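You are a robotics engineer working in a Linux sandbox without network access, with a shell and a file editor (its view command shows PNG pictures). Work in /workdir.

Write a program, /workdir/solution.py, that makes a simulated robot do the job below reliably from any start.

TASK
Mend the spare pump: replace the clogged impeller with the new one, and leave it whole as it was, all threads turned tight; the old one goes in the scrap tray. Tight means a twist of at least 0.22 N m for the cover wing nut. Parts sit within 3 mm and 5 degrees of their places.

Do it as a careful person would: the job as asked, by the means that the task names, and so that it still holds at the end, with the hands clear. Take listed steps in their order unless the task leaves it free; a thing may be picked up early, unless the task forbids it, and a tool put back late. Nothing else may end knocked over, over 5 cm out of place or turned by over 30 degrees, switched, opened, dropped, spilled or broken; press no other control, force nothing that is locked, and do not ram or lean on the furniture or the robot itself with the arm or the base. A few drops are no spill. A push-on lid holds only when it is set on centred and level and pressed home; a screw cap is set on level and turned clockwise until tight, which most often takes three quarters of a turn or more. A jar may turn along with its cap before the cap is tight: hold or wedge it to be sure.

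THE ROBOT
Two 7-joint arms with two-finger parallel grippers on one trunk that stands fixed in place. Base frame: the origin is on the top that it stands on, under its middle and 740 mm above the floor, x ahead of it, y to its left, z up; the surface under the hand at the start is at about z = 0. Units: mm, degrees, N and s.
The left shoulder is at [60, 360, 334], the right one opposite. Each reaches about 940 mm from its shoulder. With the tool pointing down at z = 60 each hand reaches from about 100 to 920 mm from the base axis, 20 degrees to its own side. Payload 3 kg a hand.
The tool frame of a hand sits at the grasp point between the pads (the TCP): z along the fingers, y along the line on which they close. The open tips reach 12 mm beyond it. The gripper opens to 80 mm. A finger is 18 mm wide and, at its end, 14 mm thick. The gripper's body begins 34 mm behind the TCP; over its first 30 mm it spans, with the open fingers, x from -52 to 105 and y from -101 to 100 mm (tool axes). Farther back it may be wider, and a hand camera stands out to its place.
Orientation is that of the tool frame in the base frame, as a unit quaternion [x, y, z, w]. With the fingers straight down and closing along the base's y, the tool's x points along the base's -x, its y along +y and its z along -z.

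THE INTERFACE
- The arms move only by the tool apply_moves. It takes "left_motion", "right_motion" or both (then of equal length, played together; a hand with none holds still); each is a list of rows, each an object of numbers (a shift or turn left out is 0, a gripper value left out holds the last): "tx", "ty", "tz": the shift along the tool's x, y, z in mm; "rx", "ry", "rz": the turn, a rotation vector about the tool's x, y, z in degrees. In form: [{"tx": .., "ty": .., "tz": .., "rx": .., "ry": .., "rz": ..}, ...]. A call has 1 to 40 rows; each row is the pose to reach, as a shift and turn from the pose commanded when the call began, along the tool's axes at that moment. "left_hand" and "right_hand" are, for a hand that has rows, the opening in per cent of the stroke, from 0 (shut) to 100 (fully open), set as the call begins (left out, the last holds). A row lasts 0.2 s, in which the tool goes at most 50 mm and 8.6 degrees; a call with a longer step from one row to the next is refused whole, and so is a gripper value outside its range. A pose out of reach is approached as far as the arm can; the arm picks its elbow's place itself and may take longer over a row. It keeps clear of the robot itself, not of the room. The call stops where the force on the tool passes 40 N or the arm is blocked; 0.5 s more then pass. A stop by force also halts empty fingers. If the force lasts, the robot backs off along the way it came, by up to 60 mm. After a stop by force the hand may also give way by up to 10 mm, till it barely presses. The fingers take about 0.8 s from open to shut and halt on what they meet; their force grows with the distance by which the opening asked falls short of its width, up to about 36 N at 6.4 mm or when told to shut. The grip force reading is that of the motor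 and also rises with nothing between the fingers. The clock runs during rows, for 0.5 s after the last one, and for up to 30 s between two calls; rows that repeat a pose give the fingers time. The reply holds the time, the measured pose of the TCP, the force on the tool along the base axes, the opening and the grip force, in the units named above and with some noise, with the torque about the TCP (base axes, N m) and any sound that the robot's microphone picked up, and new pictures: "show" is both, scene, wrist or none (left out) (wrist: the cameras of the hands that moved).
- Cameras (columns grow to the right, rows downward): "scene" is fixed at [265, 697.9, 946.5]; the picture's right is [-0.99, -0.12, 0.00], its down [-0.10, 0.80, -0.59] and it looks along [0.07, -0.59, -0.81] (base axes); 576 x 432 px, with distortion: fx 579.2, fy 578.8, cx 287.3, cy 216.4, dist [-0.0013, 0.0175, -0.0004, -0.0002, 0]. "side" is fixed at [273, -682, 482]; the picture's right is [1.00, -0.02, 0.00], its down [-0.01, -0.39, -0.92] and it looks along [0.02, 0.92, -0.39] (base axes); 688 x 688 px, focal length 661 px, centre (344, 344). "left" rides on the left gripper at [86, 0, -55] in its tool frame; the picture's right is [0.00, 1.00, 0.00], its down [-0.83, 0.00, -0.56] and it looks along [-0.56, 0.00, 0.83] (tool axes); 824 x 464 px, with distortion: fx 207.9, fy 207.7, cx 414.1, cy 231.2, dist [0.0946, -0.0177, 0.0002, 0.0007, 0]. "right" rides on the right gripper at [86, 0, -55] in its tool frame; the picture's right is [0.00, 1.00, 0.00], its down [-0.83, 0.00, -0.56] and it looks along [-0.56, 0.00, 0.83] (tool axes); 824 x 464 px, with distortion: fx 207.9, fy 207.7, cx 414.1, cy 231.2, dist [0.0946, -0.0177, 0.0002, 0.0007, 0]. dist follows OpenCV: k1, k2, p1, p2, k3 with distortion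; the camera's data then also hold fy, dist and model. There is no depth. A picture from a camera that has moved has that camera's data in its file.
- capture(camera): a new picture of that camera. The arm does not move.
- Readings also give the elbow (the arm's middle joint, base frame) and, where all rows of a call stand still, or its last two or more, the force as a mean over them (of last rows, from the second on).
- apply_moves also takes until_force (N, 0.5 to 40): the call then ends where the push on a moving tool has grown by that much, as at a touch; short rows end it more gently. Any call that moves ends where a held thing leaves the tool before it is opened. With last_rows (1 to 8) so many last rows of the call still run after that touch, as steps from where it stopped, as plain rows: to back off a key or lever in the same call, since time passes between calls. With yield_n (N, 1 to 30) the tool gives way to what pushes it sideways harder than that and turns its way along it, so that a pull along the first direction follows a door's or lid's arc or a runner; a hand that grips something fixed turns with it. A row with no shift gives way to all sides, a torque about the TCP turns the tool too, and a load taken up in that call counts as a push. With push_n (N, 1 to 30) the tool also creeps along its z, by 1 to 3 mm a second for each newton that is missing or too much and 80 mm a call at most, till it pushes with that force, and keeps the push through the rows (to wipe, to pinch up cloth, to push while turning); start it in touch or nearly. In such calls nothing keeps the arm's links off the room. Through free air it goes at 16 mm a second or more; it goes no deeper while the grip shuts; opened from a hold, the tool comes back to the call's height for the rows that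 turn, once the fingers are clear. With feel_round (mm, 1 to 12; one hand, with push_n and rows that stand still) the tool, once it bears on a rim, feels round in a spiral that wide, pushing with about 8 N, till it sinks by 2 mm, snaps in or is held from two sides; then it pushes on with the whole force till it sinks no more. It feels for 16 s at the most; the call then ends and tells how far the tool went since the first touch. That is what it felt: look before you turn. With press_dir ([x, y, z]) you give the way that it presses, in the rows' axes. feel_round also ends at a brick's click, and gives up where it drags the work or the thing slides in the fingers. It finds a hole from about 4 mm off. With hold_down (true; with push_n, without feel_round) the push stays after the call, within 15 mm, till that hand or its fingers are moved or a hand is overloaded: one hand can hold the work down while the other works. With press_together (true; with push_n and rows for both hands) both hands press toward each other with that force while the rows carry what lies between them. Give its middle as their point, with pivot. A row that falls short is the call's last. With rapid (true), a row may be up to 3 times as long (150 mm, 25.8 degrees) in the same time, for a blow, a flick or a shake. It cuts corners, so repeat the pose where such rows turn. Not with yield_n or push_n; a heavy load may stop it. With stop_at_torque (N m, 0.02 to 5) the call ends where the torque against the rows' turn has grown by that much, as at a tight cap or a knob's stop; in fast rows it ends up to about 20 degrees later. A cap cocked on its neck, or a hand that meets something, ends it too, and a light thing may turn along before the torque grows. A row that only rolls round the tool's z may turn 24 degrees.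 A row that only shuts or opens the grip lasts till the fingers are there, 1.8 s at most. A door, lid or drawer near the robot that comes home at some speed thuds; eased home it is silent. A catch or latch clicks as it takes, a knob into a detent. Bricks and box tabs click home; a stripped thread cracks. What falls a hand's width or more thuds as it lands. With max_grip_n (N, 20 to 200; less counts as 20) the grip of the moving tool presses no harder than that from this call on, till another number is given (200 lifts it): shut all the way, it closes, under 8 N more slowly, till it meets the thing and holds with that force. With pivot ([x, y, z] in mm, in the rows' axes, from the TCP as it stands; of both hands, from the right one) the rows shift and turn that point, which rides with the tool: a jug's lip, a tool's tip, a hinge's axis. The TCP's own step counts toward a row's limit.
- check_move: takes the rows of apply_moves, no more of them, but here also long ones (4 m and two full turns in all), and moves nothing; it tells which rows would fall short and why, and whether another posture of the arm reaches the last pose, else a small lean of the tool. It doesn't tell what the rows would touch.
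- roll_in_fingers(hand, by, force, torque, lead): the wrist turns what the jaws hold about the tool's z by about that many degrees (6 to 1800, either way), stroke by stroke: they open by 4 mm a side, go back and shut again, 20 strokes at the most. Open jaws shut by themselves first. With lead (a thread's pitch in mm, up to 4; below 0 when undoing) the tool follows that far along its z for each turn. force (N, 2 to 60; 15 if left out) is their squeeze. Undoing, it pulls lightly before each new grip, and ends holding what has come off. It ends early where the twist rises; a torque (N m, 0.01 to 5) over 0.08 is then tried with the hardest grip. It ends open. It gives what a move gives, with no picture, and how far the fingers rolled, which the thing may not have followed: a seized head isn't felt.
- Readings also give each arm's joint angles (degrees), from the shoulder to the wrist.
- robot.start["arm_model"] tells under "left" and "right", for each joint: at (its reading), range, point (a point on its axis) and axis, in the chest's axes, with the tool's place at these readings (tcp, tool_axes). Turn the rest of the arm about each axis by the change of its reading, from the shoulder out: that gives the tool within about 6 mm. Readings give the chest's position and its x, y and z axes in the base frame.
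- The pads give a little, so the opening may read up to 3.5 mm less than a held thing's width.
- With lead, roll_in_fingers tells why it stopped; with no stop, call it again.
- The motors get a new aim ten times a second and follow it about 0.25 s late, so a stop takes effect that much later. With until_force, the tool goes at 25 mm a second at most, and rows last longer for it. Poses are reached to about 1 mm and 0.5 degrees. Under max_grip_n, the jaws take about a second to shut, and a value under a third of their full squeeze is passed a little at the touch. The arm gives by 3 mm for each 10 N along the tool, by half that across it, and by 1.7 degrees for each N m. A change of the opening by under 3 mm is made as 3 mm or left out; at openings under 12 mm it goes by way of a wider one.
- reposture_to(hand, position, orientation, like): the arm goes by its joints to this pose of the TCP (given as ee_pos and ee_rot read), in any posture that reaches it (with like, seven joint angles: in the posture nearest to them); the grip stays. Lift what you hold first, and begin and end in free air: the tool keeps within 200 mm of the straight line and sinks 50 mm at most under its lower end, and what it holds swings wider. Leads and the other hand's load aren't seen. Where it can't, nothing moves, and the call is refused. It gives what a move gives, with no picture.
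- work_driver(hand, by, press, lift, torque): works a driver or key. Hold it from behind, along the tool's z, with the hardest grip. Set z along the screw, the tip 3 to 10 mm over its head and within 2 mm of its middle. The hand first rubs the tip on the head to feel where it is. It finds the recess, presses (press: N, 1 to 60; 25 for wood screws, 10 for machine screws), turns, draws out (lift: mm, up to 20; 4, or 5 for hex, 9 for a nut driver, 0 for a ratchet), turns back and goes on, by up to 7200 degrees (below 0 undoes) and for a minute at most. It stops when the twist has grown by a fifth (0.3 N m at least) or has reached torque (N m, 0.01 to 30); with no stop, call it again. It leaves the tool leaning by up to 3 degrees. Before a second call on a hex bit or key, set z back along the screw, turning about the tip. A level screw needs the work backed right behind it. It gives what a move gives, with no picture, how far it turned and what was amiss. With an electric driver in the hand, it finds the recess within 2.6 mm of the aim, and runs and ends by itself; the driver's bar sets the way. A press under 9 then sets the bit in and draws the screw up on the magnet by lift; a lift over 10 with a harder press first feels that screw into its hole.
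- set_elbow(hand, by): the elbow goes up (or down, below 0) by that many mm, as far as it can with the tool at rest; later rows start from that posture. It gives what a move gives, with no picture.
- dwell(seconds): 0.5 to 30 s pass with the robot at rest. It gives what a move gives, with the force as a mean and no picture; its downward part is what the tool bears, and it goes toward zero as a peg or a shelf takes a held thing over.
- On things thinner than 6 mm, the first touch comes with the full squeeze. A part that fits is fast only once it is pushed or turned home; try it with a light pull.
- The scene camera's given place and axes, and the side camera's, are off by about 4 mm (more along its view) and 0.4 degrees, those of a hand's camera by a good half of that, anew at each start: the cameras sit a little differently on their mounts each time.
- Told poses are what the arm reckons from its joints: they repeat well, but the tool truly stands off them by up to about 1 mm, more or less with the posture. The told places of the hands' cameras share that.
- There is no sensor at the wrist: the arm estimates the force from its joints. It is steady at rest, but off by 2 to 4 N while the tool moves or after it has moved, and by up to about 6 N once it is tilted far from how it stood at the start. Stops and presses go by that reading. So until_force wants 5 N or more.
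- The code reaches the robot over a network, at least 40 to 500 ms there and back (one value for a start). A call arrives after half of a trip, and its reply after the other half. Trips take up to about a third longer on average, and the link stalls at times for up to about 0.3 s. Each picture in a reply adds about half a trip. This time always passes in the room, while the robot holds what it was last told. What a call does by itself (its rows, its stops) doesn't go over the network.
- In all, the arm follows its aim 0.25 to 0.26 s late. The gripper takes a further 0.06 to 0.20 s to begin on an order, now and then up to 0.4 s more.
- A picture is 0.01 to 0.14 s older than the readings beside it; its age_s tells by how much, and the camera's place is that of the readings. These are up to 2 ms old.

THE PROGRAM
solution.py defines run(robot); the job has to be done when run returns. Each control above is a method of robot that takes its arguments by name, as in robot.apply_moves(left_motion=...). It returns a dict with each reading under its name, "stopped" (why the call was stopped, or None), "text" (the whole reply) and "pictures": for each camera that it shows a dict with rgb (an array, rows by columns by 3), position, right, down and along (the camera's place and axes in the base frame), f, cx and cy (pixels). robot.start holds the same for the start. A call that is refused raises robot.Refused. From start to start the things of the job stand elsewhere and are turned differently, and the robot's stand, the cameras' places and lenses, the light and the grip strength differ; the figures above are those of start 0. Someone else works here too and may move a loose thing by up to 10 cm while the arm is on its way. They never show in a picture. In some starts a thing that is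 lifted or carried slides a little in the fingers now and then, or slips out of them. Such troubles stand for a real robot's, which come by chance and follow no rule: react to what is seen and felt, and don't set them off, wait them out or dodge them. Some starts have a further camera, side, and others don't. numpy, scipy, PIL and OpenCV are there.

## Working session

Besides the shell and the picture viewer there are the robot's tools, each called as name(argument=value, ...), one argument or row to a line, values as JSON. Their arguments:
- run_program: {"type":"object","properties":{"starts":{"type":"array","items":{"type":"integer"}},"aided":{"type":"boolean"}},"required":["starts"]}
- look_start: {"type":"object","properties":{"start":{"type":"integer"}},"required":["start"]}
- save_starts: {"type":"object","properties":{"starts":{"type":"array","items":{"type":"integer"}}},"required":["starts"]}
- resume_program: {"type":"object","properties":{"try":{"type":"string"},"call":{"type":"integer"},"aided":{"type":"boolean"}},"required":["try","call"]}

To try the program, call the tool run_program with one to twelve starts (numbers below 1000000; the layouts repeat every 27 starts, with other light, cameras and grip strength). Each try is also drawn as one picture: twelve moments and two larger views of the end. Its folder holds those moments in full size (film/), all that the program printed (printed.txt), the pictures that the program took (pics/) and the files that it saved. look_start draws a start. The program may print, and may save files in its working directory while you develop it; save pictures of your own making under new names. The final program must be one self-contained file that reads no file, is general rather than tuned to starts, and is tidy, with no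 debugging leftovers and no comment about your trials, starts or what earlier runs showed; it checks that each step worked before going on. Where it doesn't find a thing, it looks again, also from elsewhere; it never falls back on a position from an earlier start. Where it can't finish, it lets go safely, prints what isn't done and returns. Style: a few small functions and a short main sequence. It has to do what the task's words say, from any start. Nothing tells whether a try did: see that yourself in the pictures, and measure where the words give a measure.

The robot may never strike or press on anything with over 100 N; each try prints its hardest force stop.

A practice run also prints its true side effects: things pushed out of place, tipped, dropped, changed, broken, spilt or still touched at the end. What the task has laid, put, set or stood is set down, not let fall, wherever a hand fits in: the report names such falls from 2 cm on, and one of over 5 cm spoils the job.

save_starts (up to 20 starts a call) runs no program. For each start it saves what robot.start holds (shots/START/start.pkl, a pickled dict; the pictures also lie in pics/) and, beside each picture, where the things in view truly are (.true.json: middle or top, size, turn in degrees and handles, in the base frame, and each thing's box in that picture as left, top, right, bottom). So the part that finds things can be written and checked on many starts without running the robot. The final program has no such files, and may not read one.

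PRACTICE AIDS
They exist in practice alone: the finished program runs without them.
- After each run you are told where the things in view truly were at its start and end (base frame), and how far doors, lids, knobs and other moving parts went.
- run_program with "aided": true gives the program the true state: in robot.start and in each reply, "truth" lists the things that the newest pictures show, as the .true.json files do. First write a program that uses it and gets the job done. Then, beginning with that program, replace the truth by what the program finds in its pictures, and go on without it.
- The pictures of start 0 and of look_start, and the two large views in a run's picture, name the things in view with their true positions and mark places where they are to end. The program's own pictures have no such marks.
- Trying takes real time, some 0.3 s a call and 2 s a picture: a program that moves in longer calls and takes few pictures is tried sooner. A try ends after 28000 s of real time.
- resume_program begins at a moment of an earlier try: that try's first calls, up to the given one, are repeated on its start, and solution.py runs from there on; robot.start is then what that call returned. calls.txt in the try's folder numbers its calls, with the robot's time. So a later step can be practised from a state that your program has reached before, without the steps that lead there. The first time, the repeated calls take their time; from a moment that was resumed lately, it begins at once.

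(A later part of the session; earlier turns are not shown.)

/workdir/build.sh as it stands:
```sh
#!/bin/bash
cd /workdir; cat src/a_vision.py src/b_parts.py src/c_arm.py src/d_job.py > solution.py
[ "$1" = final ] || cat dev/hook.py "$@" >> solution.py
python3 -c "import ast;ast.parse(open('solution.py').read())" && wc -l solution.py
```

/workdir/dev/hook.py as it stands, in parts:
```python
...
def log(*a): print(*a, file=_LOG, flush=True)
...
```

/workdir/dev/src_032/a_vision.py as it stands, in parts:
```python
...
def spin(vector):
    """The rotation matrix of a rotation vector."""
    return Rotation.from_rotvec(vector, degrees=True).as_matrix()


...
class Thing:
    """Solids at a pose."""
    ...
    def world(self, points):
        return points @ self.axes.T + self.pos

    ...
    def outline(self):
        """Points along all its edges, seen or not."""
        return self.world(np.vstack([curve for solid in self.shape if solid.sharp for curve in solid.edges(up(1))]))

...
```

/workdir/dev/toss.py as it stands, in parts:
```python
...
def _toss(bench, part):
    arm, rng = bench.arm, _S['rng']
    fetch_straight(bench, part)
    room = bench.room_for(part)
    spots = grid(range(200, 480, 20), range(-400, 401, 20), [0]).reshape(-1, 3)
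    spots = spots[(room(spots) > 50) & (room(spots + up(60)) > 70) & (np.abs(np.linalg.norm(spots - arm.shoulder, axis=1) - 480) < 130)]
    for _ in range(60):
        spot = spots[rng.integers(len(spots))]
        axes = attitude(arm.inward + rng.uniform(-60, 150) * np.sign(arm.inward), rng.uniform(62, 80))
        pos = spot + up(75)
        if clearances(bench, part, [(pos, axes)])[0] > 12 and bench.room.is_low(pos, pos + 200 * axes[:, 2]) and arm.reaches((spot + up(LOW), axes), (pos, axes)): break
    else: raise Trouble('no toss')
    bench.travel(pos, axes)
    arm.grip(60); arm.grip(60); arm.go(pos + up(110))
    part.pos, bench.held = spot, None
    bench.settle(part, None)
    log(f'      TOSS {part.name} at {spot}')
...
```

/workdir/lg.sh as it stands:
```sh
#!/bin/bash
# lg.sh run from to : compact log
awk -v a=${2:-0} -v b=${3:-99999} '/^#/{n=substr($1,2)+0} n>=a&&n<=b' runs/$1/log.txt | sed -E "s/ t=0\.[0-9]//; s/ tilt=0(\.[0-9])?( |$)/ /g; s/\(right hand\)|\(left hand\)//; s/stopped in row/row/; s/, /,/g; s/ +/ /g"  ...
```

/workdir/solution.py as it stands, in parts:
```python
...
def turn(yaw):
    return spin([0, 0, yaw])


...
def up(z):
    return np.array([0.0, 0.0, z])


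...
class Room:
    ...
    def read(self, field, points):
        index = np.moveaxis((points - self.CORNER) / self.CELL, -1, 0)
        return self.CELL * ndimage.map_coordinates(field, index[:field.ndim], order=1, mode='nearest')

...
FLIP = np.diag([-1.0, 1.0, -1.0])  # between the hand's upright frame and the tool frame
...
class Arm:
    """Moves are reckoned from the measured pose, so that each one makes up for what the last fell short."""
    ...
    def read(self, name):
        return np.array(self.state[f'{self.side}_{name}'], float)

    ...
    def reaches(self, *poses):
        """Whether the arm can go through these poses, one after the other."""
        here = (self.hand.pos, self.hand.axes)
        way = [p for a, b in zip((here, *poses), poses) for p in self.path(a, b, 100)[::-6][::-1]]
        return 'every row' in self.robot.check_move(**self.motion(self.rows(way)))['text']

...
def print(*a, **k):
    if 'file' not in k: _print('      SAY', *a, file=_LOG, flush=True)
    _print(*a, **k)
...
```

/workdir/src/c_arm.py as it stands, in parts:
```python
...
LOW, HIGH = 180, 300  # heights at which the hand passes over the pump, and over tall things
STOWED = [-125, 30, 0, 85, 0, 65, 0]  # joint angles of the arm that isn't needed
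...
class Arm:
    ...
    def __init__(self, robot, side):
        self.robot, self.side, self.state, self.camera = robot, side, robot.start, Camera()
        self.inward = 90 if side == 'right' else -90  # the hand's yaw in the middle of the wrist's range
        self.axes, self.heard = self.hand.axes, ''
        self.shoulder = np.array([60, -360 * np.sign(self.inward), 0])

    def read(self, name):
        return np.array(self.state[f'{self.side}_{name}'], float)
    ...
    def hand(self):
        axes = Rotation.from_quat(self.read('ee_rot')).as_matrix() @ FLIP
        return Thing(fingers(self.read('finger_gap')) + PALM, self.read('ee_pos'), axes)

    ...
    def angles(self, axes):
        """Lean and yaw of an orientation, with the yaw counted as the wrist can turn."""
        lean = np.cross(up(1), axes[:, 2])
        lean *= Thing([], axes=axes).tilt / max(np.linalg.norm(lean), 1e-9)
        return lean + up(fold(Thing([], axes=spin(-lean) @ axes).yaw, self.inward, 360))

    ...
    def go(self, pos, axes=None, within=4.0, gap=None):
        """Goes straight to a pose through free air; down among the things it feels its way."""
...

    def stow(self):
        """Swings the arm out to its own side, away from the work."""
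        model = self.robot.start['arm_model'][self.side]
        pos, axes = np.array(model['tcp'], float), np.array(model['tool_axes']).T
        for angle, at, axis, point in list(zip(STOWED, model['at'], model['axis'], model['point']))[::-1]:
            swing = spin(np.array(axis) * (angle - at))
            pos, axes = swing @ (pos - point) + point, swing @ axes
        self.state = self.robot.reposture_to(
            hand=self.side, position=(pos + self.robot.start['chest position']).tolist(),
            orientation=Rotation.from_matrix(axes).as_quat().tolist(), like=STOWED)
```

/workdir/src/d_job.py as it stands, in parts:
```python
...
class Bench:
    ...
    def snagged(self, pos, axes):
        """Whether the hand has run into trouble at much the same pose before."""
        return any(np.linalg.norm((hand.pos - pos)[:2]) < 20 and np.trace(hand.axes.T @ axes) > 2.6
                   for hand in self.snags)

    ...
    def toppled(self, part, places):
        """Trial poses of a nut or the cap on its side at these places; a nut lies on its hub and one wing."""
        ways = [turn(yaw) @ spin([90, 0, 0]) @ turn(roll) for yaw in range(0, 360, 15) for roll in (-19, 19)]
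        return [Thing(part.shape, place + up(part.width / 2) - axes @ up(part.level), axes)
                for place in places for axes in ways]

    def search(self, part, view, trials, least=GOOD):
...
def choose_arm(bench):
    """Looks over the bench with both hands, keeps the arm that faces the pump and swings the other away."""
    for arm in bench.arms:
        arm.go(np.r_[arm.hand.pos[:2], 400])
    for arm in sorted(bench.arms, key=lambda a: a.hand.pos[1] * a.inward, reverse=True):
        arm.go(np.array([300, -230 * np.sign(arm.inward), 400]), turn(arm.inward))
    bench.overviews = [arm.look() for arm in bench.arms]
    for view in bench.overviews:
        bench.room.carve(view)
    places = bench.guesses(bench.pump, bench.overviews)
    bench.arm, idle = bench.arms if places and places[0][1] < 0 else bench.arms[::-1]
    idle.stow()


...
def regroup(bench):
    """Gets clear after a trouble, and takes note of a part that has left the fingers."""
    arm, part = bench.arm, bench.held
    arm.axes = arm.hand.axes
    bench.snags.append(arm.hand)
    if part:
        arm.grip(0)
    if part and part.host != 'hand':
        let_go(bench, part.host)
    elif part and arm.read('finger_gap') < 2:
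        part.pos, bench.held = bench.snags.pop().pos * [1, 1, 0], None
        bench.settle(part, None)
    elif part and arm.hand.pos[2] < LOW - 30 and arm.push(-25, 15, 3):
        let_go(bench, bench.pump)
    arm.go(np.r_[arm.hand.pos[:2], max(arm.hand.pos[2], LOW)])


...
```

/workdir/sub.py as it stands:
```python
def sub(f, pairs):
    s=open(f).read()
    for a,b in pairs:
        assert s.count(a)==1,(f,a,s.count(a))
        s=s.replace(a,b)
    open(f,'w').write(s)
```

run_program(
  starts=[140,141,142,143],
  aided=true,
)

```text
start 140: the program ran to its end; ended at 1400 s after 1036 calls; force stops 0; side effects: none; picture: runs/033_start140/film.png
truly, at the start (base frame, mm): new impeller middle [239.0, 53.0, 15.0], turned 13.0 degrees; pump cover middle [295.0, 200.0, 106.0], turned -90.0 degrees; shaft cap middle [295.0, 200.0, 105.0], turned -90.0 degrees; cover wing nut middle [295.0, 268.0, 105.0], turned -90.0 degrees; cover wing nut middle [295.0, 132.0, 105.0], turned -90.0 degrees; scrap top [409.0, -72.0, 4.0], turned -106.0 degrees; pump leaflet middle [532.0, 278.0, 133.0], turned -94.0 degrees; scrap tray middle [409.0, -72.0, 14.0], turned -106.0 degrees; spare pump body middle [308.0, 200.0, 53.0], turned -90.0 degrees
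truly, at the end (base frame, mm): 
Trouble: the shaft cap lies the other way round
Trouble: the right arm can't reach [ 418. -169.   44.]
Trouble: the fingers don't get round the shaft cap
Trouble: the right arm can't reach [ 418. -173.   44.]
Trouble: the right arm can't reach [ 418. -173.   44.]
Trouble: the right arm can't reach [ 418. -173.   44.]
Trouble: the right arm can't reach [ 418. -173.   44.]
Trouble: the right arm can't reach [ 418. -173.   44.]
GAVE UP shaft cap
Trouble: the wing nut is not where it was
Trouble: the wing nut is not where it was
Trouble: the wing nut is not where it was
Trouble: the wing nut is not where it was
Trouble: the wing nut is not where it was
Trouble: the wing nut is not where it was
Trouble: the wing nut is not where it was
Trouble: the wing nut is not where it was
GAVE UP wing nut

start 141: the program ran to its end; ended at 1329 s after 1119 calls; force stops 1, the hardest at 40 N; side effects: none; picture: runs/033_start141/film.png
truly, at the start (base frame, mm): new impeller middle [248.0, 4.0, 15.0], turned -107.0 degrees; pump cover middle [295.0, 200.0, 106.0], turned -90.0 degrees; shaft cap middle [295.0, 200.0, 105.0], turned -90.0 degrees; cover wing nut middle [295.0, 268.0, 105.0], turned -90.0 degrees; cover wing nut middle [295.0, 132.0, 105.0], turned -90.0 degrees; scrap top [472.0, -34.0, 4.0], turned -76.0 degrees; pump leaflet middle [579.0, 325.0, 133.0], turned -92.0 degrees; scrap tray middle [472.0, -34.0, 14.0], turned -76.0 degrees; spare pump body middle [308.0, 200.0, 53.0], turned -90.0 degrees
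truly, at the end (base frame, mm): new impeller middle [248.0, 4.0, 15.0], turned -107.0 degrees; pump cover middle [521.0, -218.0, 26.0], turned -90.0 degrees; shaft cap middle [340.0, -80.0, 8.0], turned 25.0 degrees; cover wing nut middle [340.0, -19.0, 11.0], turned -119.0 degrees; cover wing nut middle [421.0, -199.0, 11.0], turned -90.0 degrees; clogged impeller middle [295.0, 200.0, 81.0], turned -90.0 degrees; scrap top [471.0, -27.0, 4.0], turned -79.0 degrees; scrap tray middle [471.0, -27.0, 14.0], turned -79.0 degrees; penlight middle [240.0, -160.0, 11.0], turned 1.0 degrees; spare pump body middle [308.0, 200.0, 53.0], turned -90.0 degrees; grease tub middle [80.0, -120.0, 35.0], turned -86.0 degrees; pump leaflet middle [579.0, 325.0, 133.0], turned -92.0 degrees
Trouble: the fingers don't get round the shaft cap
Trouble: the fingers don't get round the shaft cap
Trouble: something lies where the shaft cap is to be set down
Trouble: the shaft cap is not where it was
Trouble: the shaft cap lies the other way round

start 142: the program ran to its end; ended at 1840 s after 1610 calls; force stops 0; side effects: none; picture: runs/033_start142/film.png
truly, at the start (base frame, mm): new impeller middle [119.0, -11.0, 15.0], turned -34.0 degrees; pump cover middle [195.0, 200.0, 106.0], turned -90.0 degrees; shaft cap middle [195.0, 200.0, 105.0], turned -90.0 degrees; cover wing nut middle [195.0, 268.0, 105.0], turned -90.0 degrees; cover wing nut middle [195.0, 132.0, 105.0], turned -90.0 degrees; scrap top [272.0, 10.0, 4.0], turned -96.0 degrees; pump leaflet middle [557.0, 267.0, 133.0], turned -79.0 degrees; spare pump body middle [208.0, 200.0, 53.0], turned -90.0 degrees
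truly, at the end (base frame, mm): new impeller middle [119.0, -11.0, 15.0], turned -34.0 degrees; pump cover middle [440.0, -240.0, 26.0], turned -91.0 degrees; shaft cap middle [453.0, -117.0, 10.0], turned 167.0 degrees; cover wing nut middle [418.0, -84.0, 7.0], turned 125.0 degrees; cover wing nut middle [477.0, -120.0, 11.0], turned -84.0 degrees; clogged impeller middle [195.0, 200.0, 81.0], turned -90.0 degrees; scrap top [272.0, 10.0, 4.0], turned -96.0 degrees; spare pump body middle [208.0, 200.0, 53.0], turned -90.0 degrees; scrap tray middle [272.0, 10.0, 14.0], turned -96.0 degrees; pump leaflet middle [557.0, 267.0, 133.0], turned -79.0 degrees; penlight middle [140.0, -160.0, 11.0], turned 1.0 degrees
Trouble: no toss
Trouble: no toss
Trouble: no toss
Trouble: no toss
Trouble: no toss
Trouble: no toss
Trouble: no toss
Trouble: no toss
Trouble: the wing nut is not where it was
Trouble: the fingers don't get round the wing nut
Trouble: the shaft cap lies the other way round
Trouble: the fingers don't get round the shaft cap
Trouble: the fingers don't get round the shaft cap
Trouble: the fingers don't get round the shaft cap
Trouble: the fingers don't get round the shaft cap
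Trouble: the fingers don't get round the shaft cap
Trouble: the shaft cap lies the other way round
Trouble: the fingers don't get round the shaft cap
Trouble: the fingers don't get round the wing nut
Trouble: the fingers don't get round the shaft cap
Trouble: the fingers don't get round the shaft cap
Trouble: the fingers don't get round the shaft cap
Trouble: the fingers don't get round the shaft cap
Trouble: the fingers don't get round the shaft cap
Trouble: the fingers don't get round the shaft cap
Trouble: the fingers don't get round the shaft cap
Trouble: the fingers don't get round the shaft cap
Trouble: the wing nut is nowhere to be seen
Trouble: the wing nut is nowhere to be seen
Trouble: the wing nut is nowhere to be seen
Trouble: the wing nut is nowhere to be seen
Trouble: the wing nut is nowhere to be seen
Trouble: the wing nut is nowhere to be seen
Trouble: the wing nut is nowhere to be seen
Trouble: the wing nut is nowhere to be seen
GAVE UP wing nut

start 143: the program ran to its end; ended at 1284 s after 1505 calls; force stops 0; side effects: none; picture: runs/033_start143/film.png
truly, at the start (base frame, mm): new impeller middle [237.0, 45.0, 15.0], turned 10.0 degrees; pump cover middle [295.0, 200.0, 106.0], turned -90.0 degrees; shaft cap middle [295.0, 200.0, 105.0], turned -90.0 degrees; cover wing nut middle [295.0, 268.0, 105.0], turned -90.0 degrees; cover wing nut middle [295.0, 132.0, 105.0], turned -90.0 degrees; scrap top [403.0, -17.0, 4.0], turned -86.0 degrees; pump leaflet middle [604.0, 201.0, 133.0], turned -91.0 degrees; scrap tray middle [403.0, -17.0, 14.0], turned -86.0 degrees; spare pump body middle [308.0, 200.0, 53.0], turned -90.0 degrees
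truly, at the end (base frame, mm): new impeller middle [237.0, 45.0, 15.0], turned 10.0 degrees; pump cover middle [520.0, -158.0, 26.0], turned -90.0 degrees; shaft cap middle [440.0, -239.0, 8.0], turned -95.0 degrees; cover wing nut middle [412.0, -335.0, 7.0], turned 67.0 degrees; cover wing nut middle [280.0, -40.0, 11.0], turned -119.0 degrees; clogged impeller middle [295.0, 200.0, 81.0], turned -90.0 degrees; scrap top [403.0, -17.0, 4.0], turned -86.0 degrees; scrap tray middle [403.0, -17.0, 14.0], turned -86.0 degrees; penlight middle [240.0, -160.0, 11.0], turned 1.0 degrees; spare pump body middle [308.0, 200.0, 53.0], turned -90.0 degrees; grease tub middle [80.0, -120.0, 35.0], turned -86.0 degrees; pump leaflet middle [604.0, 201.0, 133.0], turned -91.0 degrees
Trouble: the shaft cap lies the other way round
Trouble: the shaft cap is not where it was
Trouble: the wing nut is nowhere to be seen
Trouble: the wing nut is nowhere to be seen
Trouble: the wing nut is not where it was
Trouble: the right arm can't reach [ 412. -334.  180.]
Trouble: the right arm can't reach [ 410. -337.  180.]
Trouble: the right arm can't reach [ 410. -340.  180.]
Trouble: the right arm can't reach [295. 267. 180.]
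Trouble: the right arm can't reach [295. 267. 180.]
GAVE UP wing nut
Trouble: the right arm can't reach [ 394. -276.  300.]
Trouble: the shaft cap is nowhere to be seen
Trouble: the right arm can't reach [295. 199. 180.]
Trouble: the right arm can't reach [295. 199. 180.]
Trouble: the right arm can't reach [295. 199. 180.]
Trouble: the right arm can't reach [295. 199. 180.]
Trouble: the right arm can't reach [295. 199. 180.]
Trouble: the right arm can't reach [295. 199. 180.]
Trouble: the right arm can't reach [295. 199. 180.]
```

```bash
cd /workdir && cat > ts.sh <<'E'
#!/bin/bash
# compact story of a toss run
awk '/^#/{n=$1} /TOSS|STOOD|SAY|POSE|MOVED/{if(/TOSS/)on=1; if(on)print n,$0}' runs/$1/log.txt | sed -E 's/\| hand.*//; s/ +/ /g; s/\. / /g; s/\.\]/]/g; s/\[ /[/g; s/(cover )?wing //g; s/shaft //g; s/ z\[.*//; s/MOVED (.*) \[.*-> /-> \1 /; s/SAY Trouble: the/!!/' | cut -c1-${W:-90}
E
chmod +x ts.sh; ./ts.sh 033_start141 | head -70; echo; ./ts.sh 033_start140 | head -40
```

```text
#209 TOSS cap at [360 -160 0]
#215 POSE cap clear=6 yaw=132 tilt=0 at [417 -110.1 13.2]
#221 !! fingers don't get round the cap
#225 POSE cap clear=9 yaw=-156 tilt=0 at [416.9 -110 13.2]
#233 !! fingers don't get round the cap
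#237 POSE cap clear=8 yaw=38 tilt=0 at [417.3 -110 13.2]
#247 -> cap [415 -112 8] y107 t0
#247 -> scrap [471 -28 4] y-79 t0 zNone 
#247 -> scrap tray [471 -28 14] y-79 t0
#247 POSE cap clear=17 yaw=150 tilt=0 at [340.2 20.2 13 ]
#250 -> cap [345 19 175] y-141 t0
#253 -> cap [344 20 8] y-137 t0
#254 SAY Trouble: something lies where the cap is to be set down
#257 POSE cap clear=17 yaw=60 tilt=0 at [362 -96.5 13 ]
#266 STOOD cap
#270 POSE nut clear=11 yaw=31 tilt=0 at [340.4 -39.8 13.5]
#284 -> nut [418 -302 180] y76 t68
#286 -> nut [411 -345 11] y60 t0
#288 TOSS nut at [420 -300 0]
#294 POSE nut clear=23 yaw=-121 tilt=0 at [410.3 -344.3 13.5]
#304 POSE nut clear=20 yaw=30 tilt=0 at [340 -20.4 13.5]
#315 STOOD nut
#319 POSE cap clear=17 yaw=-177 tilt=0 at [360.1 -99.8 13.2]
#332 -> cap [419 -284 177] y6 t67
#334 -> cap [299 -147 8] y-148 t180
#336 TOSS cap at [420 -280 0]
#352 POSE cap clear=6 yaw=-155 tilt=22 at [300.5 -146.1 14.8]
#362 POSE cap clear=9 yaw=150 tilt=42 at [361.8 -140.6 18.2]
#365 -> cap [367 -143 177] y164 t116
#366 -> cap [366 -142 58] y-168 t116
#368 -> cap [367 -144 20] y-168 t116
#370 -> cap [356 -142 10] y-117 t90
#379 POSE cap clear=6 yaw=-27 tilt=22 at [351.3 -140 14.6]
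#382 -> cap [351 -201 10] y-35 t90
#383 !! cap is not where it was
#390 POSE cap clear=16 yaw=-126 tilt=0 at [352.4 -198.5 12.1]
#394 !! cap lies the other way round
#398 POSE cap clear=6 yaw=54 tilt=22 at [347.2 -205.1 14.6]
#408 POSE cap clear=11 yaw=30 tilt=42 at [298.4 -101 18.8]
#414 -> cap [298 -101 173] y13 t27
#419 -> cap [302 -101 8] y13 t0
#425 POSE cap clear=19 yaw=-130 tilt=0 at [301.2 -100.8 13.2]
#434 POSE cap clear=17 yaw=60 tilt=0 at [360.1 -79.9 12.8]
#445 STOOD cap
#449 POSE nut clear=12 yaw=30 tilt=0 at [340 -20.2 13.5]
#462 -> nut [419 -343 179] y-81 t70
#464 -> nut [444 -382 8] y-85 t90
#466 TOSS nut at [420 -340 0]
#472 POSE nut clear=-26 yaw=-175 tilt=22 at [445.8 -381.8 14.7]
#481 POSE nut clear=7 yaw=30 tilt=42 at [300 -59.6 18.5]
#484 -> nut [295 -62 174] y103 t26
#489 -> nut [302 -59 11] y102 t0
#495 POSE nut clear=19 yaw=102 tilt=0 at [301.6 -59.3 13.5]
#504 POSE nut clear=18 yaw=30 tilt=0 at [340.2 0 13.4]
#514 STOOD nut
#518 POSE cap clear=17 yaw=53 tilt=0 at [360 -80.4 13.2]
#529 -> cap [360 -80 174] y-151 t0
#530 -> cap [424 -383 177] y-84 t65
#532 -> cap [371 -334 8] y-16 t0
#534 TOSS cap at [420 -380 0]
#540 POSE cap clear=32 yaw=49 tilt=0 at [370.2 -333.6 13.2]
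#549 POSE cap clear=18 yaw=90 tilt=0 at [340.1 -80 13.6]
#559 STOOD cap
#563 POSE nut clear=18 yaw=30 tilt=0 at [340.7 -0.1 13.5]
#575 -> nut [423 -302 178] y138 t74
#577 -> nut [451 -330 11] y141 t0
#579 TOSS nut at [420 -300 0]
#585 POSE nut clear=7 yaw=-40 tilt=0 at [450.3 -329.7 13.5]
#595 POSE nut clear=17 yaw=60 tilt=0 at [339.7 -20.2 13.3]
#605 STOOD nut

#209 TOSS cap at [460 -240 0]
#215 POSE cap clear=7 yaw=-166 tilt=0 at [428.1 -166.6 12.1]
#219 !! cap lies the other way round
#223 POSE cap clear=-8 yaw=-166 tilt=42 at [417.7 -169.5 15.9]
#230 !! right arm can't reach [418 -169 44]
#234 POSE cap clear=-7 yaw=14 tilt=22 at [419.6 -169.1 14.6]
#239 -> cap [425 -171 10] y104 t90
#240 -> scrap [409 -75 4] y-107 t0 zNone 
#240 -> scrap tray [409 -75 14] y-107 t0
#240 !! fingers don't get round the cap
#244 POSE cap clear=-8 yaw=-167 tilt=42 at [418.4 -173.2 15.9]
#251 !! right arm can't reach [418 -173 44]
#255 POSE cap clear=-9 yaw=-166 tilt=42 at [418.4 -173.4 15.9]
#262 !! right arm can't reach [418 -173 44]
#266 POSE cap clear=-9 yaw=-167 tilt=42 at [418.4 -173.3 15.9]
#273 !! right arm can't reach [418 -173 44]
#277 POSE cap clear=-8 yaw=-167 tilt=42 at [418.3 -173.4 15.9]
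#284 !! right arm can't reach [418 -173 44]
#288 POSE cap clear=-8 yaw=-167 tilt=42 at [418.4 -173.4 15.9]
#295 !! right arm can't reach [418 -173 44]
#295 SAY GAVE UP cap
#300 POSE nut clear=18 yaw=91 tilt=0 at [279.7 -40.3 13.5]
#313 -> nut [459 -262 179] y59 t72
#315 -> nut [430 -313 11] y-124 t180
#317 TOSS nut at [460 -260 0]
#356 POSE nut clear=7 yaw=115 tilt=0 at [433.5 -174.9 13.5]
#360 !! nut is not where it was
#386 POSE nut clear=28 yaw=66 tilt=0 at [431.3 -308.9 13.5]
#390 !! nut is not where it was
#397 POSE nut clear=45 yaw=-114 tilt=0 at [431.3 -308.6 13.5]
#401 !! nut is not where it was
#422 POSE nut clear=-10 yaw=-50 tilt=22 at [419.4 -162.4 14.7]
#426 !! nut is not where it was
#452 POSE nut clear=8 yaw=-71 tilt=0 at [433.7 -176.3 13.5]
#457 !! nut is not where it was
#484 POSE nut clear=-9 yaw=126 tilt=42 at [418.1 -160 15.9]
#488 !! nut is not where it was
#514 POSE nut clear=-9 yaw=-50 tilt=22 at [418.5 -161.4 14.7]
#518 !! nut is not where it was
#566 POSE nut clear=43 yaw=146 tilt=0 at [427.9 -301.6 13.5]
```

```bash
cd /workdir && W=200 ./lg.sh 033_start140 222 232 | grep -v FIT; echo; ./ts.sh 033_start143 | tail -42 | head -30; n=$(grep -B3 "can't reach \[ 412" runs/033_start143/log.txt | grep "^#" | tail -1 | cut -d' ' -f1 | tr -d '#'); W=150 ./lg.sh 033_start143 $((n-16)) $((n+2)) | grep -v FIT
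```

```text
#222 566.8 inspect>travel>go p=[431.7,-165.9,190.5] y=89.7 F=[-0.7,-0.8,0.4] Mz=0.01 gap=48.5 
#223 568.3 inspect>look>look p=[431.6,-165.8,190.5] y=89.8 F=[-0.7,-0.8,0.4] Mz=0.02 gap=48.5 
 POSE shaft cap clear=-8 yaw=-166 tilt=42 at [ 417.7 -169.5 15.9]
#225 573.7 close_on>travel>go p=[418.4,-170.2,179.3] y=-165.9 t=42.0 F=[0.6,2.8,1.7] Mz=-0.08 gap=48.5 
#226 575.3 close_on>travel>go p=[417.8,-169.1,173.5] y=-166.1 t=41.5 F=[2.2,0.1,1.5] Mz=0.09 gap=48.5 ['right hand out of reach,approached as far as the arm can: row 1 (row 1: joint 4,6 at its end (1 
#227 577.5 close_on>travel>go p=[416.9,-170.0,170.3] y=-166.2 t=41.4 F=[1.4,-0.5,1.1] Mz=0.09 gap=48.5 ['right hand out of reach,approached as far as the arm can: row 1 (row 1: joint 4,6 at its end (1
#228 579.0 close_on>travel>go p=[416.1,-170.3,168.5] y=-166.6 t=40.9 F=[1.5,0.4,0.6] Mz=0.02 gap=48.5 ['right hand out of reach,approached as far as the arm can: row 1 (row 1: joint 4,6 at its end (1 
#229 580.7 close_on>travel>go p=[414.5,-171.0,160.0] y=-165.9 t=40.2 F=[0.4,1.6,1.2] Mz=0.01 gap=48.5 ['right hand out of reach,approached as far as the arm can: row 1 (row 1: joint 4,6 at its end (1 
#230 582.3 close_on>travel>go p=[414.6,-170.8,157.0] y=-166.1 t=39.7 F=[0.8,1.2,1.6] Mz=0.03 gap=48.5 ['right hand out of reach,approached as far as the arm can: row 1 (row 1: joint 4,6 at its end (1 
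 SAY Trouble: the right arm can't reach [ 418. -169. 44.]
#231 583.8 regroup>go p=[414.2,-171.1,180.3] y=-166.0 t=39.7 F=[1.8,2.1,2.2] Mz=-0.09 gap=48.5 

#411 -> nut [404 -222 8] y-144 t90
#420 POSE nut clear=4 yaw=126 tilt=22 at [405.6 -223.9 14.7]
#429 POSE nut clear=13 yaw=30 tilt=42 at [480.3 -320 18.5]
#432 -> nut [477 -322 175] y137 t26
#438 -> nut [483 -318 11] y136 t0
#447 POSE nut clear=30 yaw=136 tilt=0 at [483.1 -318.8 13.5]
#458 POSE nut clear=25 yaw=60 tilt=0 at [400.1 -179.8 13.3]
#468 STOOD nut
#472 POSE cap clear=19 yaw=108 tilt=0 at [439.2 -259.3 13.2]
#485 -> cap [462 -324 177] y-157 t66
#487 -> cap [332 -286 10] y-133 t90
#489 TOSS cap at [460 -320 0]
#495 POSE cap clear=6 yaw=138 tilt=22 at [336.8 -289.2 14.6]
#504 POSE cap clear=13 yaw=90 tilt=42 at [459.6 -301.7 18.4]
#507 -> cap [460 -303 173] y-106 t26
#512 -> cap [461 -303 8] y-105 t0
#518 POSE cap clear=41 yaw=79 tilt=0 at [460.8 -304 13.2]
#526 POSE cap clear=23 yaw=90 tilt=0 at [439.8 -240.2 12.9]
#536 STOOD cap
#540 POSE nut clear=20 yaw=59 tilt=0 at [400 -180.5 13.5]
#552 -> nut [459 -321 179] y62 t69
#554 -> nut [412 -335 7] y67 t119
#556 TOSS nut at [460 -320 0]
#616 !! nut is nowhere to be seen
#656 !! nut is nowhere to be seen
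#669 POSE nut clear=6 yaw=-20 tilt=22 at [411.8 -334.1 14.7]
#674 !! nut is not where it was
#679 !! right arm can't reach [412 -334 180]
#684 !! right arm can't reach [410 -337 180]
#689 !! right arm can't reach [410 -340 180]
#663 1171.8 inspect>look>look p=[405.7,-345.9,189.6] y=90.1 F=[0.7,-0.5,-1.8] Mz=0.23 gap=28.1 
#665 1179.3 locate>travel>go p=[298.9,-150.7,399.7] y=90.2 F=[0.3,-1.9,-1.3] Mz=0.1 gap=28.1 
#666 1180.1 locate>look>look p=[298.8,-150.0,399.6] y=90.1 F=[0.1,-2.0,-1.1] Mz=0.09 gap=28.1 
#668 1182.3 inspect>travel>go p=[438.7,-240.4,189.9] y=90.2 F=[1.2,-0.4,-2.3] Mz=0.15 gap=28.1 
#669 1183.1 inspect>look>look p=[438.7,-240.4,189.8] y=90.1 F=[1.5,-0.5,-2.6] Mz=0.16 gap=28.1 
 POSE wing nut clear=6 yaw=-20 tilt=22 at [ 411.8 -334.1 14.7]
#671 1190.6 close_on>travel>go p=[410.9,-333.8,180.4] y=-20.2 t=22.1 F=[2.2,-0.1,-0.2] Mz=0.14 gap=47.9 
#672 1194.2 close_on>travel>go p=[411.6,-334.1,109.4] y=-20.0 t=22.0 F=[1.6,-1.8,-0.2] Mz=0.17 gap=47.9 ['right hand out of reach,approached as far as
#673 1198.4 close_on>travel>go p=[412.1,-334.1,42.4] y=-19.8 t=22.0 F=[1.8,-0.6,-0.8] Mz=0.15 gap=47.9 
#674 1199.2 close_on>look>look p=[412.0,-334.1,42.5] y=-19.8 t=21.9 F=[1.8,-0.5,-0.9] Mz=0.15 gap=47.9 
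 SAY Trouble: the wing nut is not where it was
#675 1201.1 regroup>go p=[411.6,-335.1,100.5] y=-19.8 t=21.9 F=[1.4,-0.7,-1.5] Mz=0.14 gap=47.9 ["right hand out of reach,approached as far as the arm
#676 1203.0 regroup>go p=[411.8,-334.8,144.1] y=-19.8 t=22.0 F=[1.2,-1.0,-1.5] Mz=0.12 gap=47.9 ['right hand out of reach,approached as far as the arm
#677 1203.9 regroup>go p=[410.8,-336.2,148.3] y=-19.4 t=22.4 F=[1.3,-1.2,-2.4] Mz=0.15 gap=47.9 ['right hand out of reach,approached as far as the arm
#678 1204.7 regroup>go p=[411.2,-335.9,150.9] y=-19.4 t=22.4 F=[1.0,-1.3,-1.9] Mz=0.16 gap=47.9 ['right hand out of reach,approached as far as the arm
#679 1205.7 regroup>go p=[410.5,-337.0,153.3] y=-19.6 t=22.8 F=[0.3,-1.1,-1.3] Mz=0.11 gap=47.9 ['right hand out of reach,approached as far as the arm
 SAY Trouble: the right arm can't reach [ 412. -334. 180.]
#680 1206.6 regroup>go p=[411.0,-338.1,157.0] y=-19.5 t=22.8 F=[0.7,-0.7,-0.9] Mz=0.07 gap=47.9 ['right hand out of reach,approached as far as the arm
#681 1207.4 regroup>go p=[409.8,-338.0,159.9] y=-19.3 t=23.0 F=[1.9,-0.8,-0.5] Mz=0.13 gap=47.9 ['right hand out of reach,approached as far as the arm
```

```bash
cd /workdir && W=150 ./lg.sh 033_start141 215 221;  W=150 ./lg.sh 033_start141 247 254; ./ts.sh 033_start142 | grep -v "no toss" | head -64 | cut -c1-70 | paste - - | column -t -s$'\t'
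```

```text
#215 484.5 inspect>look>look p=[417.5,-109.9,190.4] y=90.2 F=[-0.7,-0.8,0.7] Mz=0.02 gap=59.8 
 FIT shaft cap q=0.97 n=0 at [ 417. -110.1 0. ] yaw=41.7 err=[-1. -1.1 0. ] eyaw=-0 
 POSE shaft cap clear=6 yaw=132 at [ 417. -110.1 13.2]
#217 487.6 close_on>travel>go p=[416.8,-110.0,179.5] y=131.7 F=[-0.8,-1.5,1.8] Mz=0.15 gap=47.8 
#218 494.2 close_on>travel>go p=[418.0,-110.3,40.7] y=131.7 F=[-0.6,-1.5,1.1] Mz=0.18 gap=47.8 
#219 495.5 close_on>look>look p=[417.9,-110.5,40.8] y=131.7 F=[-0.5,-1.4,1.1] Mz=0.18 gap=47.8 
 FIT shaft cap q=0.96 n=0 at [ 417.7 -110. 0. ] yaw=41.2 err=[-0.3 -1. 0. ] eyaw=0 
#220 497.2 pick_up>close_on>go p=[417.6,-110.5,38.6] y=131.7 F=[-0.9,-1.2,1.6] Mz=0.09 gap=47.8 
#221 499.8 pick_up>close_on>push p=[417.6,-109.6,16.0] y=131.7 F=[-1.0,-1.2,2.1] Mz=0.09 gap=47.8 ['row 6 : TOUCH']
 SAY Trouble: the fingers don't get round the shaft cap
#247 554.6 pick_up>close_on>grip p=[417.8,-110.2,13.0] y=38.0 F=[-0.1,-1.3,2.1] Mz=0.06 gap=19.4 
 MOVED shaft cap [ 418. -109. 8.] y115 t0 -> [ 415. -112. 8.] y107 t0 z[0.0,16.0] | hand [ 0.9 0.7 -5. ] y77 -> [-3.3 0.3 -5. ] y69
 MOVED scrap [472. -34. 4.] y-76 t0 -> [471. -28. 4.] y-79 t0 zNone | hand [89.6 26.4 -9.3] y-114 -> [92.5 32. -9.3] y-117
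 MOVED scrap tray [472. -34. 14.] y-76 t0 -> [471. -28. 14.] y-79 t0 z[0.0,28.0] | hand [89.7 26.4 0.7] y-114 -> [92.5 32. 0.7] y-117
 POSE shaft cap clear=17 yaw=150 at [340.2 20.2 13. ]
#249 557.6 set_down>travel>go p=[417.8,-109.5,180.3] y=38.0 F=[1.1,-0.4,1.0] Mz=-0.16 gap=19.4 
#250 561.5 set_down>travel>go p=[341.1,21.0,179.8] y=149.5 F=[-0.6,-0.8,0.7] Mz=-0.11 gap=19.4 
 MOVED shaft cap [ 416. -111. 176.] y107 t0 -> [345. 19. 175.] y-141 t0 z[167.0,183.0] | hand [-2.3 -0.1 -4.3] y69 -> [-4.4 -0.3 -4.8] y69
#251 567.5 set_down>travel>go p=[340.0,19.0,57.9] y=150.2 F=[0.7,0.5,1.4] Mz=0.27 gap=19.4 
#252 568.7 set_down>look>look p=[340.0,19.1,57.8] y=150.2 F=[0.6,0.6,1.4] Mz=0.25 gap=19.4 
 FIT shaft cap q=1.00 n=0 at [343.6 17.1 44.8] yaw=179.7 err=[-0.4 -0.9 -0.2] eyaw=-0 
#253 571.5 lay_aside>set_down>go p=[340.3,20.9,22.1] y=150.3 F=[-0.3,-0.7,3.8] Mz=0.03 gap=19.6 
 MOVED shaft cap [344. 18. 53.] y-141 t0 -> [344. 20. 8.] y-137 t0 z[0.0,16.0] | hand [-4. -1. -4.8] y69 -> [ -3.6 -1. -14.1] y73
#254 573.0 lay_aside>set_down>push p=[340.2,21.0,22.1] y=150.2 F=[-0.7,0.2,2.7] Mz=0.04 gap=19.3 ['row 3 : TOUCH']
 SAY Trouble: something lies where the shaft cap is to be set downbash: column: command not found
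```

```bash
cd /workdir && grep -E "^#(226|672|675|690|700|720) " runs/033_start140/log.txt runs/033_start143/log.txt | grep "out of reach" | sed -E 's/.*(#[0-9]+).*arm can/\1/' | cut -c1-160; grep "^#" runs/033_start143/log.txt | tail -3 | cut -c1-300; grep -h "out of reach" runs/0{25,29,31}_*/log.txt | sed -E 's/^#[0-9]+ [0-9.]+ ([^ ]+) .*row [0-9]+: ([^(]*).*/\1 \2/' | sort | uniq -c | sort -rn | head; ./ts.sh 033_start142 | grep -v "no toss" | head -50 | cut -c1-66 | paste - - 
```

```text
#226: row 1 (row 1: joint 4, 6 at its end (1 is at the shoulder); short by 28.0 mm and 0.0 degrees)']
#672: row 3 (row 3: joint 7 at its end (1 is at the shoulder); short by 32.0 mm and 0.0 degrees)']
#675: row 2 (row 2: the arm would meet the robot's body; short by 10.0 mm and 0.0 degrees)"]
#720: row 1 (row 1: joint 6, 7 at its end (1 is at the shoulder); short by 29.0 mm and 5.0 degrees)']
#860 1282.4 seek>travel>go p=[343.7, -42.5, 175.4] y=54.7 t=19.9 F=[1.5, -1.7, -0.2] Mz=0.15 gap=40.0 ['right hand out of reach, approached as far as the arm can: row 2 (row 2: joint 6, 7 at its end (1 is at the shoulder); short by 11.0 mm and 2.0 degrees)']
#861 1283.2 seek>travel>go p=[342.4, -37.7, 175.0] y=55.7 t=19.9 F=[0.9, -1.6, -0.3] Mz=0.25 gap=40.0 ['right hand out of reach, approached as far as the arm can: row 1 (row 1: joint 6, 7 at its end (1 is at the shoulder); short by 30.0 mm and 5.0 degrees)']
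#862 1284.2 seek>travel>go p=[340.7, -29.5, 173.2] y=57.2 t=19.3 F=[0.6, -1.7, -0.9] Mz=0.2 gap=40.0 ['right hand out of reach, approached as far as the arm can: row 2 (row 2: joint 6, 7 at its end (1 is at the shoulder); short by 11.0 mm and 2.0 degrees)']
      4 watch_pump>travel>go the arm would meet the robot's body; short by 37.0 mm and 0.0 degrees)"]
      1 watch_pump>travel>go the arm would meet the robot's body; short by 35.0 mm and 0.0 degrees)"]
      1 screw_on>crank the arm would meet the robot's body; short by 22.0 mm and 0.0 degrees)", 'stopped in row 18 
      1 fetch>unscrew>crank the arm would meet the robot's body; short by 11.0 mm and 0.0 degrees)"]
#247 TOSS nut at [400 -80 0]	#253 POSE nut clear=6 yaw=-114 tilt=22 at [464.1 -141.1 14.7]
#260 !! fingers don't get round the nut	#264 POSE nut clear=-0 yaw=66 tilt=42 at [464.7 -139.4 15.9]
#273 -> cap [464 -118 10] y163 t90	#273 POSE nut clear=12 yaw=60 tilt=22 at [400 -60.2 20.8]
#276 -> nut [404 -55 173] y134 t27	#281 -> nut [399 -63 11] y135 t0
#287 POSE nut clear=18 yaw=-45 tilt=0 at [399.2 -62.9 13.5]	#296 POSE nut clear=25 yaw=90 tilt=0 at [359.8 -119.8 13.1]
#306 STOOD nut	#313 POSE cap clear=-9 yaw=73 tilt=22 at [462.5 -123.9 14.6]
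#317 !! cap lies the other way round	#321 POSE cap clear=5 yaw=74 tilt=42 at [466.3 -111.9 15.9]
#327 !! fingers don't get round the cap	#331 POSE cap clear=4 yaw=73 tilt=42 at [466 -111.8 15.9]
#337 !! fingers don't get round the cap	#341 POSE cap clear=2 yaw=75 tilt=42 at [464 -111.1 15.9]
#347 !! fingers don't get round the cap	#351 POSE cap clear=-1 yaw=76 tilt=42 at [462.3 -111 15.9]
#357 !! fingers don't get round the cap	#361 POSE cap clear=-0 yaw=76 tilt=42 at [462.5 -111.2 15.9]
#367 -> cap [453 -117 10] y167 t90	#367 !! fingers don't get round the cap
#371 POSE cap clear=-9 yaw=77 tilt=22 at [452.1 -122.3 14.6]	#375 !! cap lies the other way round
#379 POSE cap clear=-9 yaw=77 tilt=42 at [454.9 -110.1 15.9]	#386 !! fingers don't get round the cap
#390 POSE nut clear=24 yaw=90 tilt=0 at [360.7 -121.5 13.5]	#401 -> nut [380 -122 179] y-79 t79
#403 -> nut [388 -191 11] y-106 t0	#405 TOSS nut at [380 -120 0]
#411 POSE nut clear=-0 yaw=74 tilt=22 at [389 -189.3 16.1]	#417 !! fingers don't get round the nut
#421 POSE nut clear=7 yaw=149 tilt=12 at [387.4 -190.7 15 ]	#430 POSE nut clear=19 yaw=30 tilt=12 at [401.2 -59.2 15 ]
#444 POSE nut clear=24 yaw=135 tilt=0 at [401.1 -59.7 13.5]	#453 POSE nut clear=27 yaw=150 tilt=0 at [380 -120.3 13.8]
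#463 STOOD nut	#467 POSE cap clear=-9 yaw=77 tilt=42 at [454.9 -110 15.9]
#474 !! fingers don't get round the cap	#478 POSE cap clear=-9 yaw=76 tilt=42 at [455.2 -110 15.9]
#484 !! fingers don't get round the cap	#488 POSE cap clear=-9 yaw=77 tilt=42 at [455.1 -109.8 15.9]
#494 !! fingers don't get round the cap	#498 POSE cap clear=-10 yaw=-103 tilt=22 at [454.5 -111.5 14.6]
#505 !! fingers don't get round the cap	#510 POSE cap clear=-9 yaw=77 tilt=42 at [454.9 -110.1 15.9]
#517 !! fingers don't get round the cap	#521 POSE cap clear=-9 yaw=77 tilt=42 at [455.3 -110.1 15.9]
```

```bash
cd /workdir && awk '$2>1204 && $2<1208' runs/033_start143/calls.txt | head -5; tail -2 runs/033_start143/calls.txt; ./build.sh final && cat >> solution.py <<'E'


def run(robot):
    arm = Arm(robot, 'right')
    np.set_printoptions(suppress=True, precision=0)
    home = np.array([300, -230, 400.]), turn(90)
    print(arm.hand.pos, arm.read('joint angles'), 'reaches home', arm.reaches(home), 'up', arm.reaches((arm.hand.pos + up(100), arm.hand.axes)))
    print(robot.start['arm_model']['right']['range'])
    r = robot.reposture_to(hand='right', position=home[0].tolist(), orientation=Rotation.from_matrix(home[1] @ FLIP).as_quat().tolist(), like=[30, 10, 5, 99, 0, 72, 35])
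    print(r['text'][:700])
E
```

```text
1242 1204.7 s apply_moves
1243 1204.8 s check_move
1244 1205.7 s apply_moves
1245 1205.8 s check_move
1246 1206.6 s apply_moves
1504 1284.2 s apply_moves
1505 1284.3 s check_move
1213 solution.py
```

resume_program(
  try="033_start143",
  call=1244,
)

```text
start 143: the program ran to its end; ended at 1211 s after 3 calls; force stops 0; side effects: none; picture: runs/034_start143/film.png
truly, at the start (base frame, mm): new impeller middle [237.0, 45.0, 15.0], turned 10.0 degrees; pump cover middle [295.0, 200.0, 106.0], turned -90.0 degrees; shaft cap middle [295.0, 200.0, 105.0], turned -90.0 degrees; cover wing nut middle [295.0, 268.0, 105.0], turned -90.0 degrees; cover wing nut middle [295.0, 132.0, 105.0], turned -90.0 degrees; scrap top [403.0, -17.0, 4.0], turned -86.0 degrees; pump leaflet middle [604.0, 201.0, 133.0], turned -91.0 degrees; scrap tray middle [403.0, -17.0, 14.0], turned -86.0 degrees; spare pump body middle [308.0, 200.0, 53.0], turned -90.0 degrees
truly, at the end (base frame, mm): new impeller middle [237.0, 45.0, 15.0], turned 10.0 degrees; pump cover middle [520.0, -158.0, 26.0], turned -90.0 degrees; shaft cap middle [440.0, -239.0, 8.0], turned -95.0 degrees; cover wing nut middle [412.0, -335.0, 7.0], turned 67.0 degrees; cover wing nut middle [280.0, -40.0, 11.0], turned -119.0 degrees; clogged impeller middle [295.0, 200.0, 81.0], turned -90.0 degrees; scrap top [403.0, -17.0, 4.0], turned -86.0 degrees; penlight middle [240.0, -160.0, 11.0], turned 1.0 degrees; grease tub middle [80.0, -120.0, 35.0], turned -86.0 degrees
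[ 410. -337.  153.] [-85. -40.  77. 160. -94. -32. 119.] reaches home False up False
[[-164.0, 164.0], [-99.0, 99.0], [-164.0, 164.0], [6.0, 174.0], [-164.0, 164.0], [-33.0, 179.0], [-209.0, 119.0]]
time_s: 1210.6
left_ee_pos: [-341.5, 933.9, 271.6]
left_ee_rot: [0.887, -0.462, 0.0, -0.001]
left_force: [-0.1, 1.2, -1.4]
left_moment: [-0.09, -0.14, -0.16]
left_finger_gap: 80.1
left_gripper_force: 0.1
left_joint angles: [-119.6, 30.2, -6.7, 85.0, 3.8, 65.1, -2.2]
left_elbow: [-62.1, 555.0, 565.9]
right_ee_pos: [299.6, -230.9, 399.9]
right_ee_rot: [0.708, -0.706, 0.002, -0.001]
right_force: [1.0, 0.0, -1.1]
right_moment: [-0.07, 0.13, 0.2]
right_finger_gap: 47.9
right_gripper_force: 0.1
right_joint angles: [54.3, -57.7, -18.5, 152.7, -15.8, 83.8, -44.3]
right_elbow: [-50.0, -557.9, 568.8]
chest position: [-0.1, -0.0, 334.0]
chest axes: [[1.0, 0.0001, 0.0], [-0.0001, 1.0, 0.0], [0.0, 0.0, 1
```

```bash
cd /workdir && python3 - <<'E'
from sub import sub
sub('src/c_arm.py',[
('''        self.shoulder = np.array([60, -360 * np.sign(self.inward), 0])
''','''        self.shoulder = np.array([60, -360 * np.sign(self.inward), 0])
        self.home = np.array([300, -230 * np.sign(self.inward), 400]), turn(self.inward)
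'''),
('''    def stow(self):
''','''    def reposture(self, pos, axes, joints):
        """Goes to a pose by the joints, in the posture nearest to these angles."""
        self.state = self.robot.reposture_to(hand=self.side, position=pos.tolist(), like=list(joints),
                                             orientation=Rotation.from_matrix(axes @ FLIP).as_quat().tolist())
        self.axes = axes

    def unwind(self):
        """Brings the arm back to its first posture if it has wound itself up against its stops."""
        if not self.reaches(self.home):
            self.reposture(*self.home, self.robot.start[f'{self.side}_joint angles'])

    def stow(self):
'''),
('''        self.state = self.robot.reposture_to(
            hand=self.side, position=(pos + self.robot.start['chest position']).tolist(),
            orientation=Rotation.from_matrix(axes).as_quat().tolist(), like=STOWED)
''','''        self.reposture(pos + self.robot.start['chest position'], axes @ FLIP, STOWED)
'''),
])
sub('src/d_job.py',[
('''        arm.go(np.array([300, -230 * np.sign(arm.inward), 400]), turn(arm.inward))
''','''        arm.go(*arm.home)
'''),
('''        """Whether the hand has run into trouble at much the same pose before."""
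        return any(''','''        """How often the hand has run into trouble at much the same pose before."""
        return sum('''),
('''        """Trial poses of a nut or the cap on its side at these places; a nut lies on its hub and one wing."""
        ways = [turn(yaw) @ spin([90, 0, 0]) @ turn(roll) for yaw in range(0, 360, 15) for roll in (-19, 19)]
        return [Thing(part.shape, place + up(part.width / 2) - axes @ up(part.level), axes)
                for place in places for axes in ways]
''','''        """Trial poses of the cap on its side, or of a nut in any way that it can lie, at these places."""
        rests = [(90, 0)] if part is self.cap else [(90, -19), (90, 19), (119, 0), (180, 0)]
        lying = [Thing(part.shape, axes=spin([tilt, 0, 0]) @ turn(roll)) for tilt, roll in rests]
        feet = [np.r_[thing.world(up(part.level))[:2], thing.outline()[:, 2].min()] for thing in lying]
        return [Thing(part.shape, place - turn(yaw) @ foot, turn(yaw) @ thing.axes)
                for place in places for thing, foot in zip(lying, feet) for yaw in range(0, 360, 15)]
'''),
('''    arm.go(np.r_[arm.hand.pos[:2], max(arm.hand.pos[2], LOW)])
''','''    arm.go(np.r_[arm.hand.pos[:2], max(arm.hand.pos[2], LOW)], within=30)
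    arm.unwind()
'''),
])
sub('dev/toss.py',[
("(room(spots) > 50) & (room(spots + up(60)) > 70)","(room(spots) > 45) & (room(spots + up(60)) > 60)"),
("range(200, 480, 20)","range(200, 540, 20)"),("- 480) < 130)]","- 500) < 150)]"),
("rng.uniform(-60, 150)","rng.uniform(-60, 120)"),("rng.uniform(62, 80)","rng.uniform(60, 75)"),
])
E
./build.sh dev/toss.py
```

```text
1360 solution.py
```

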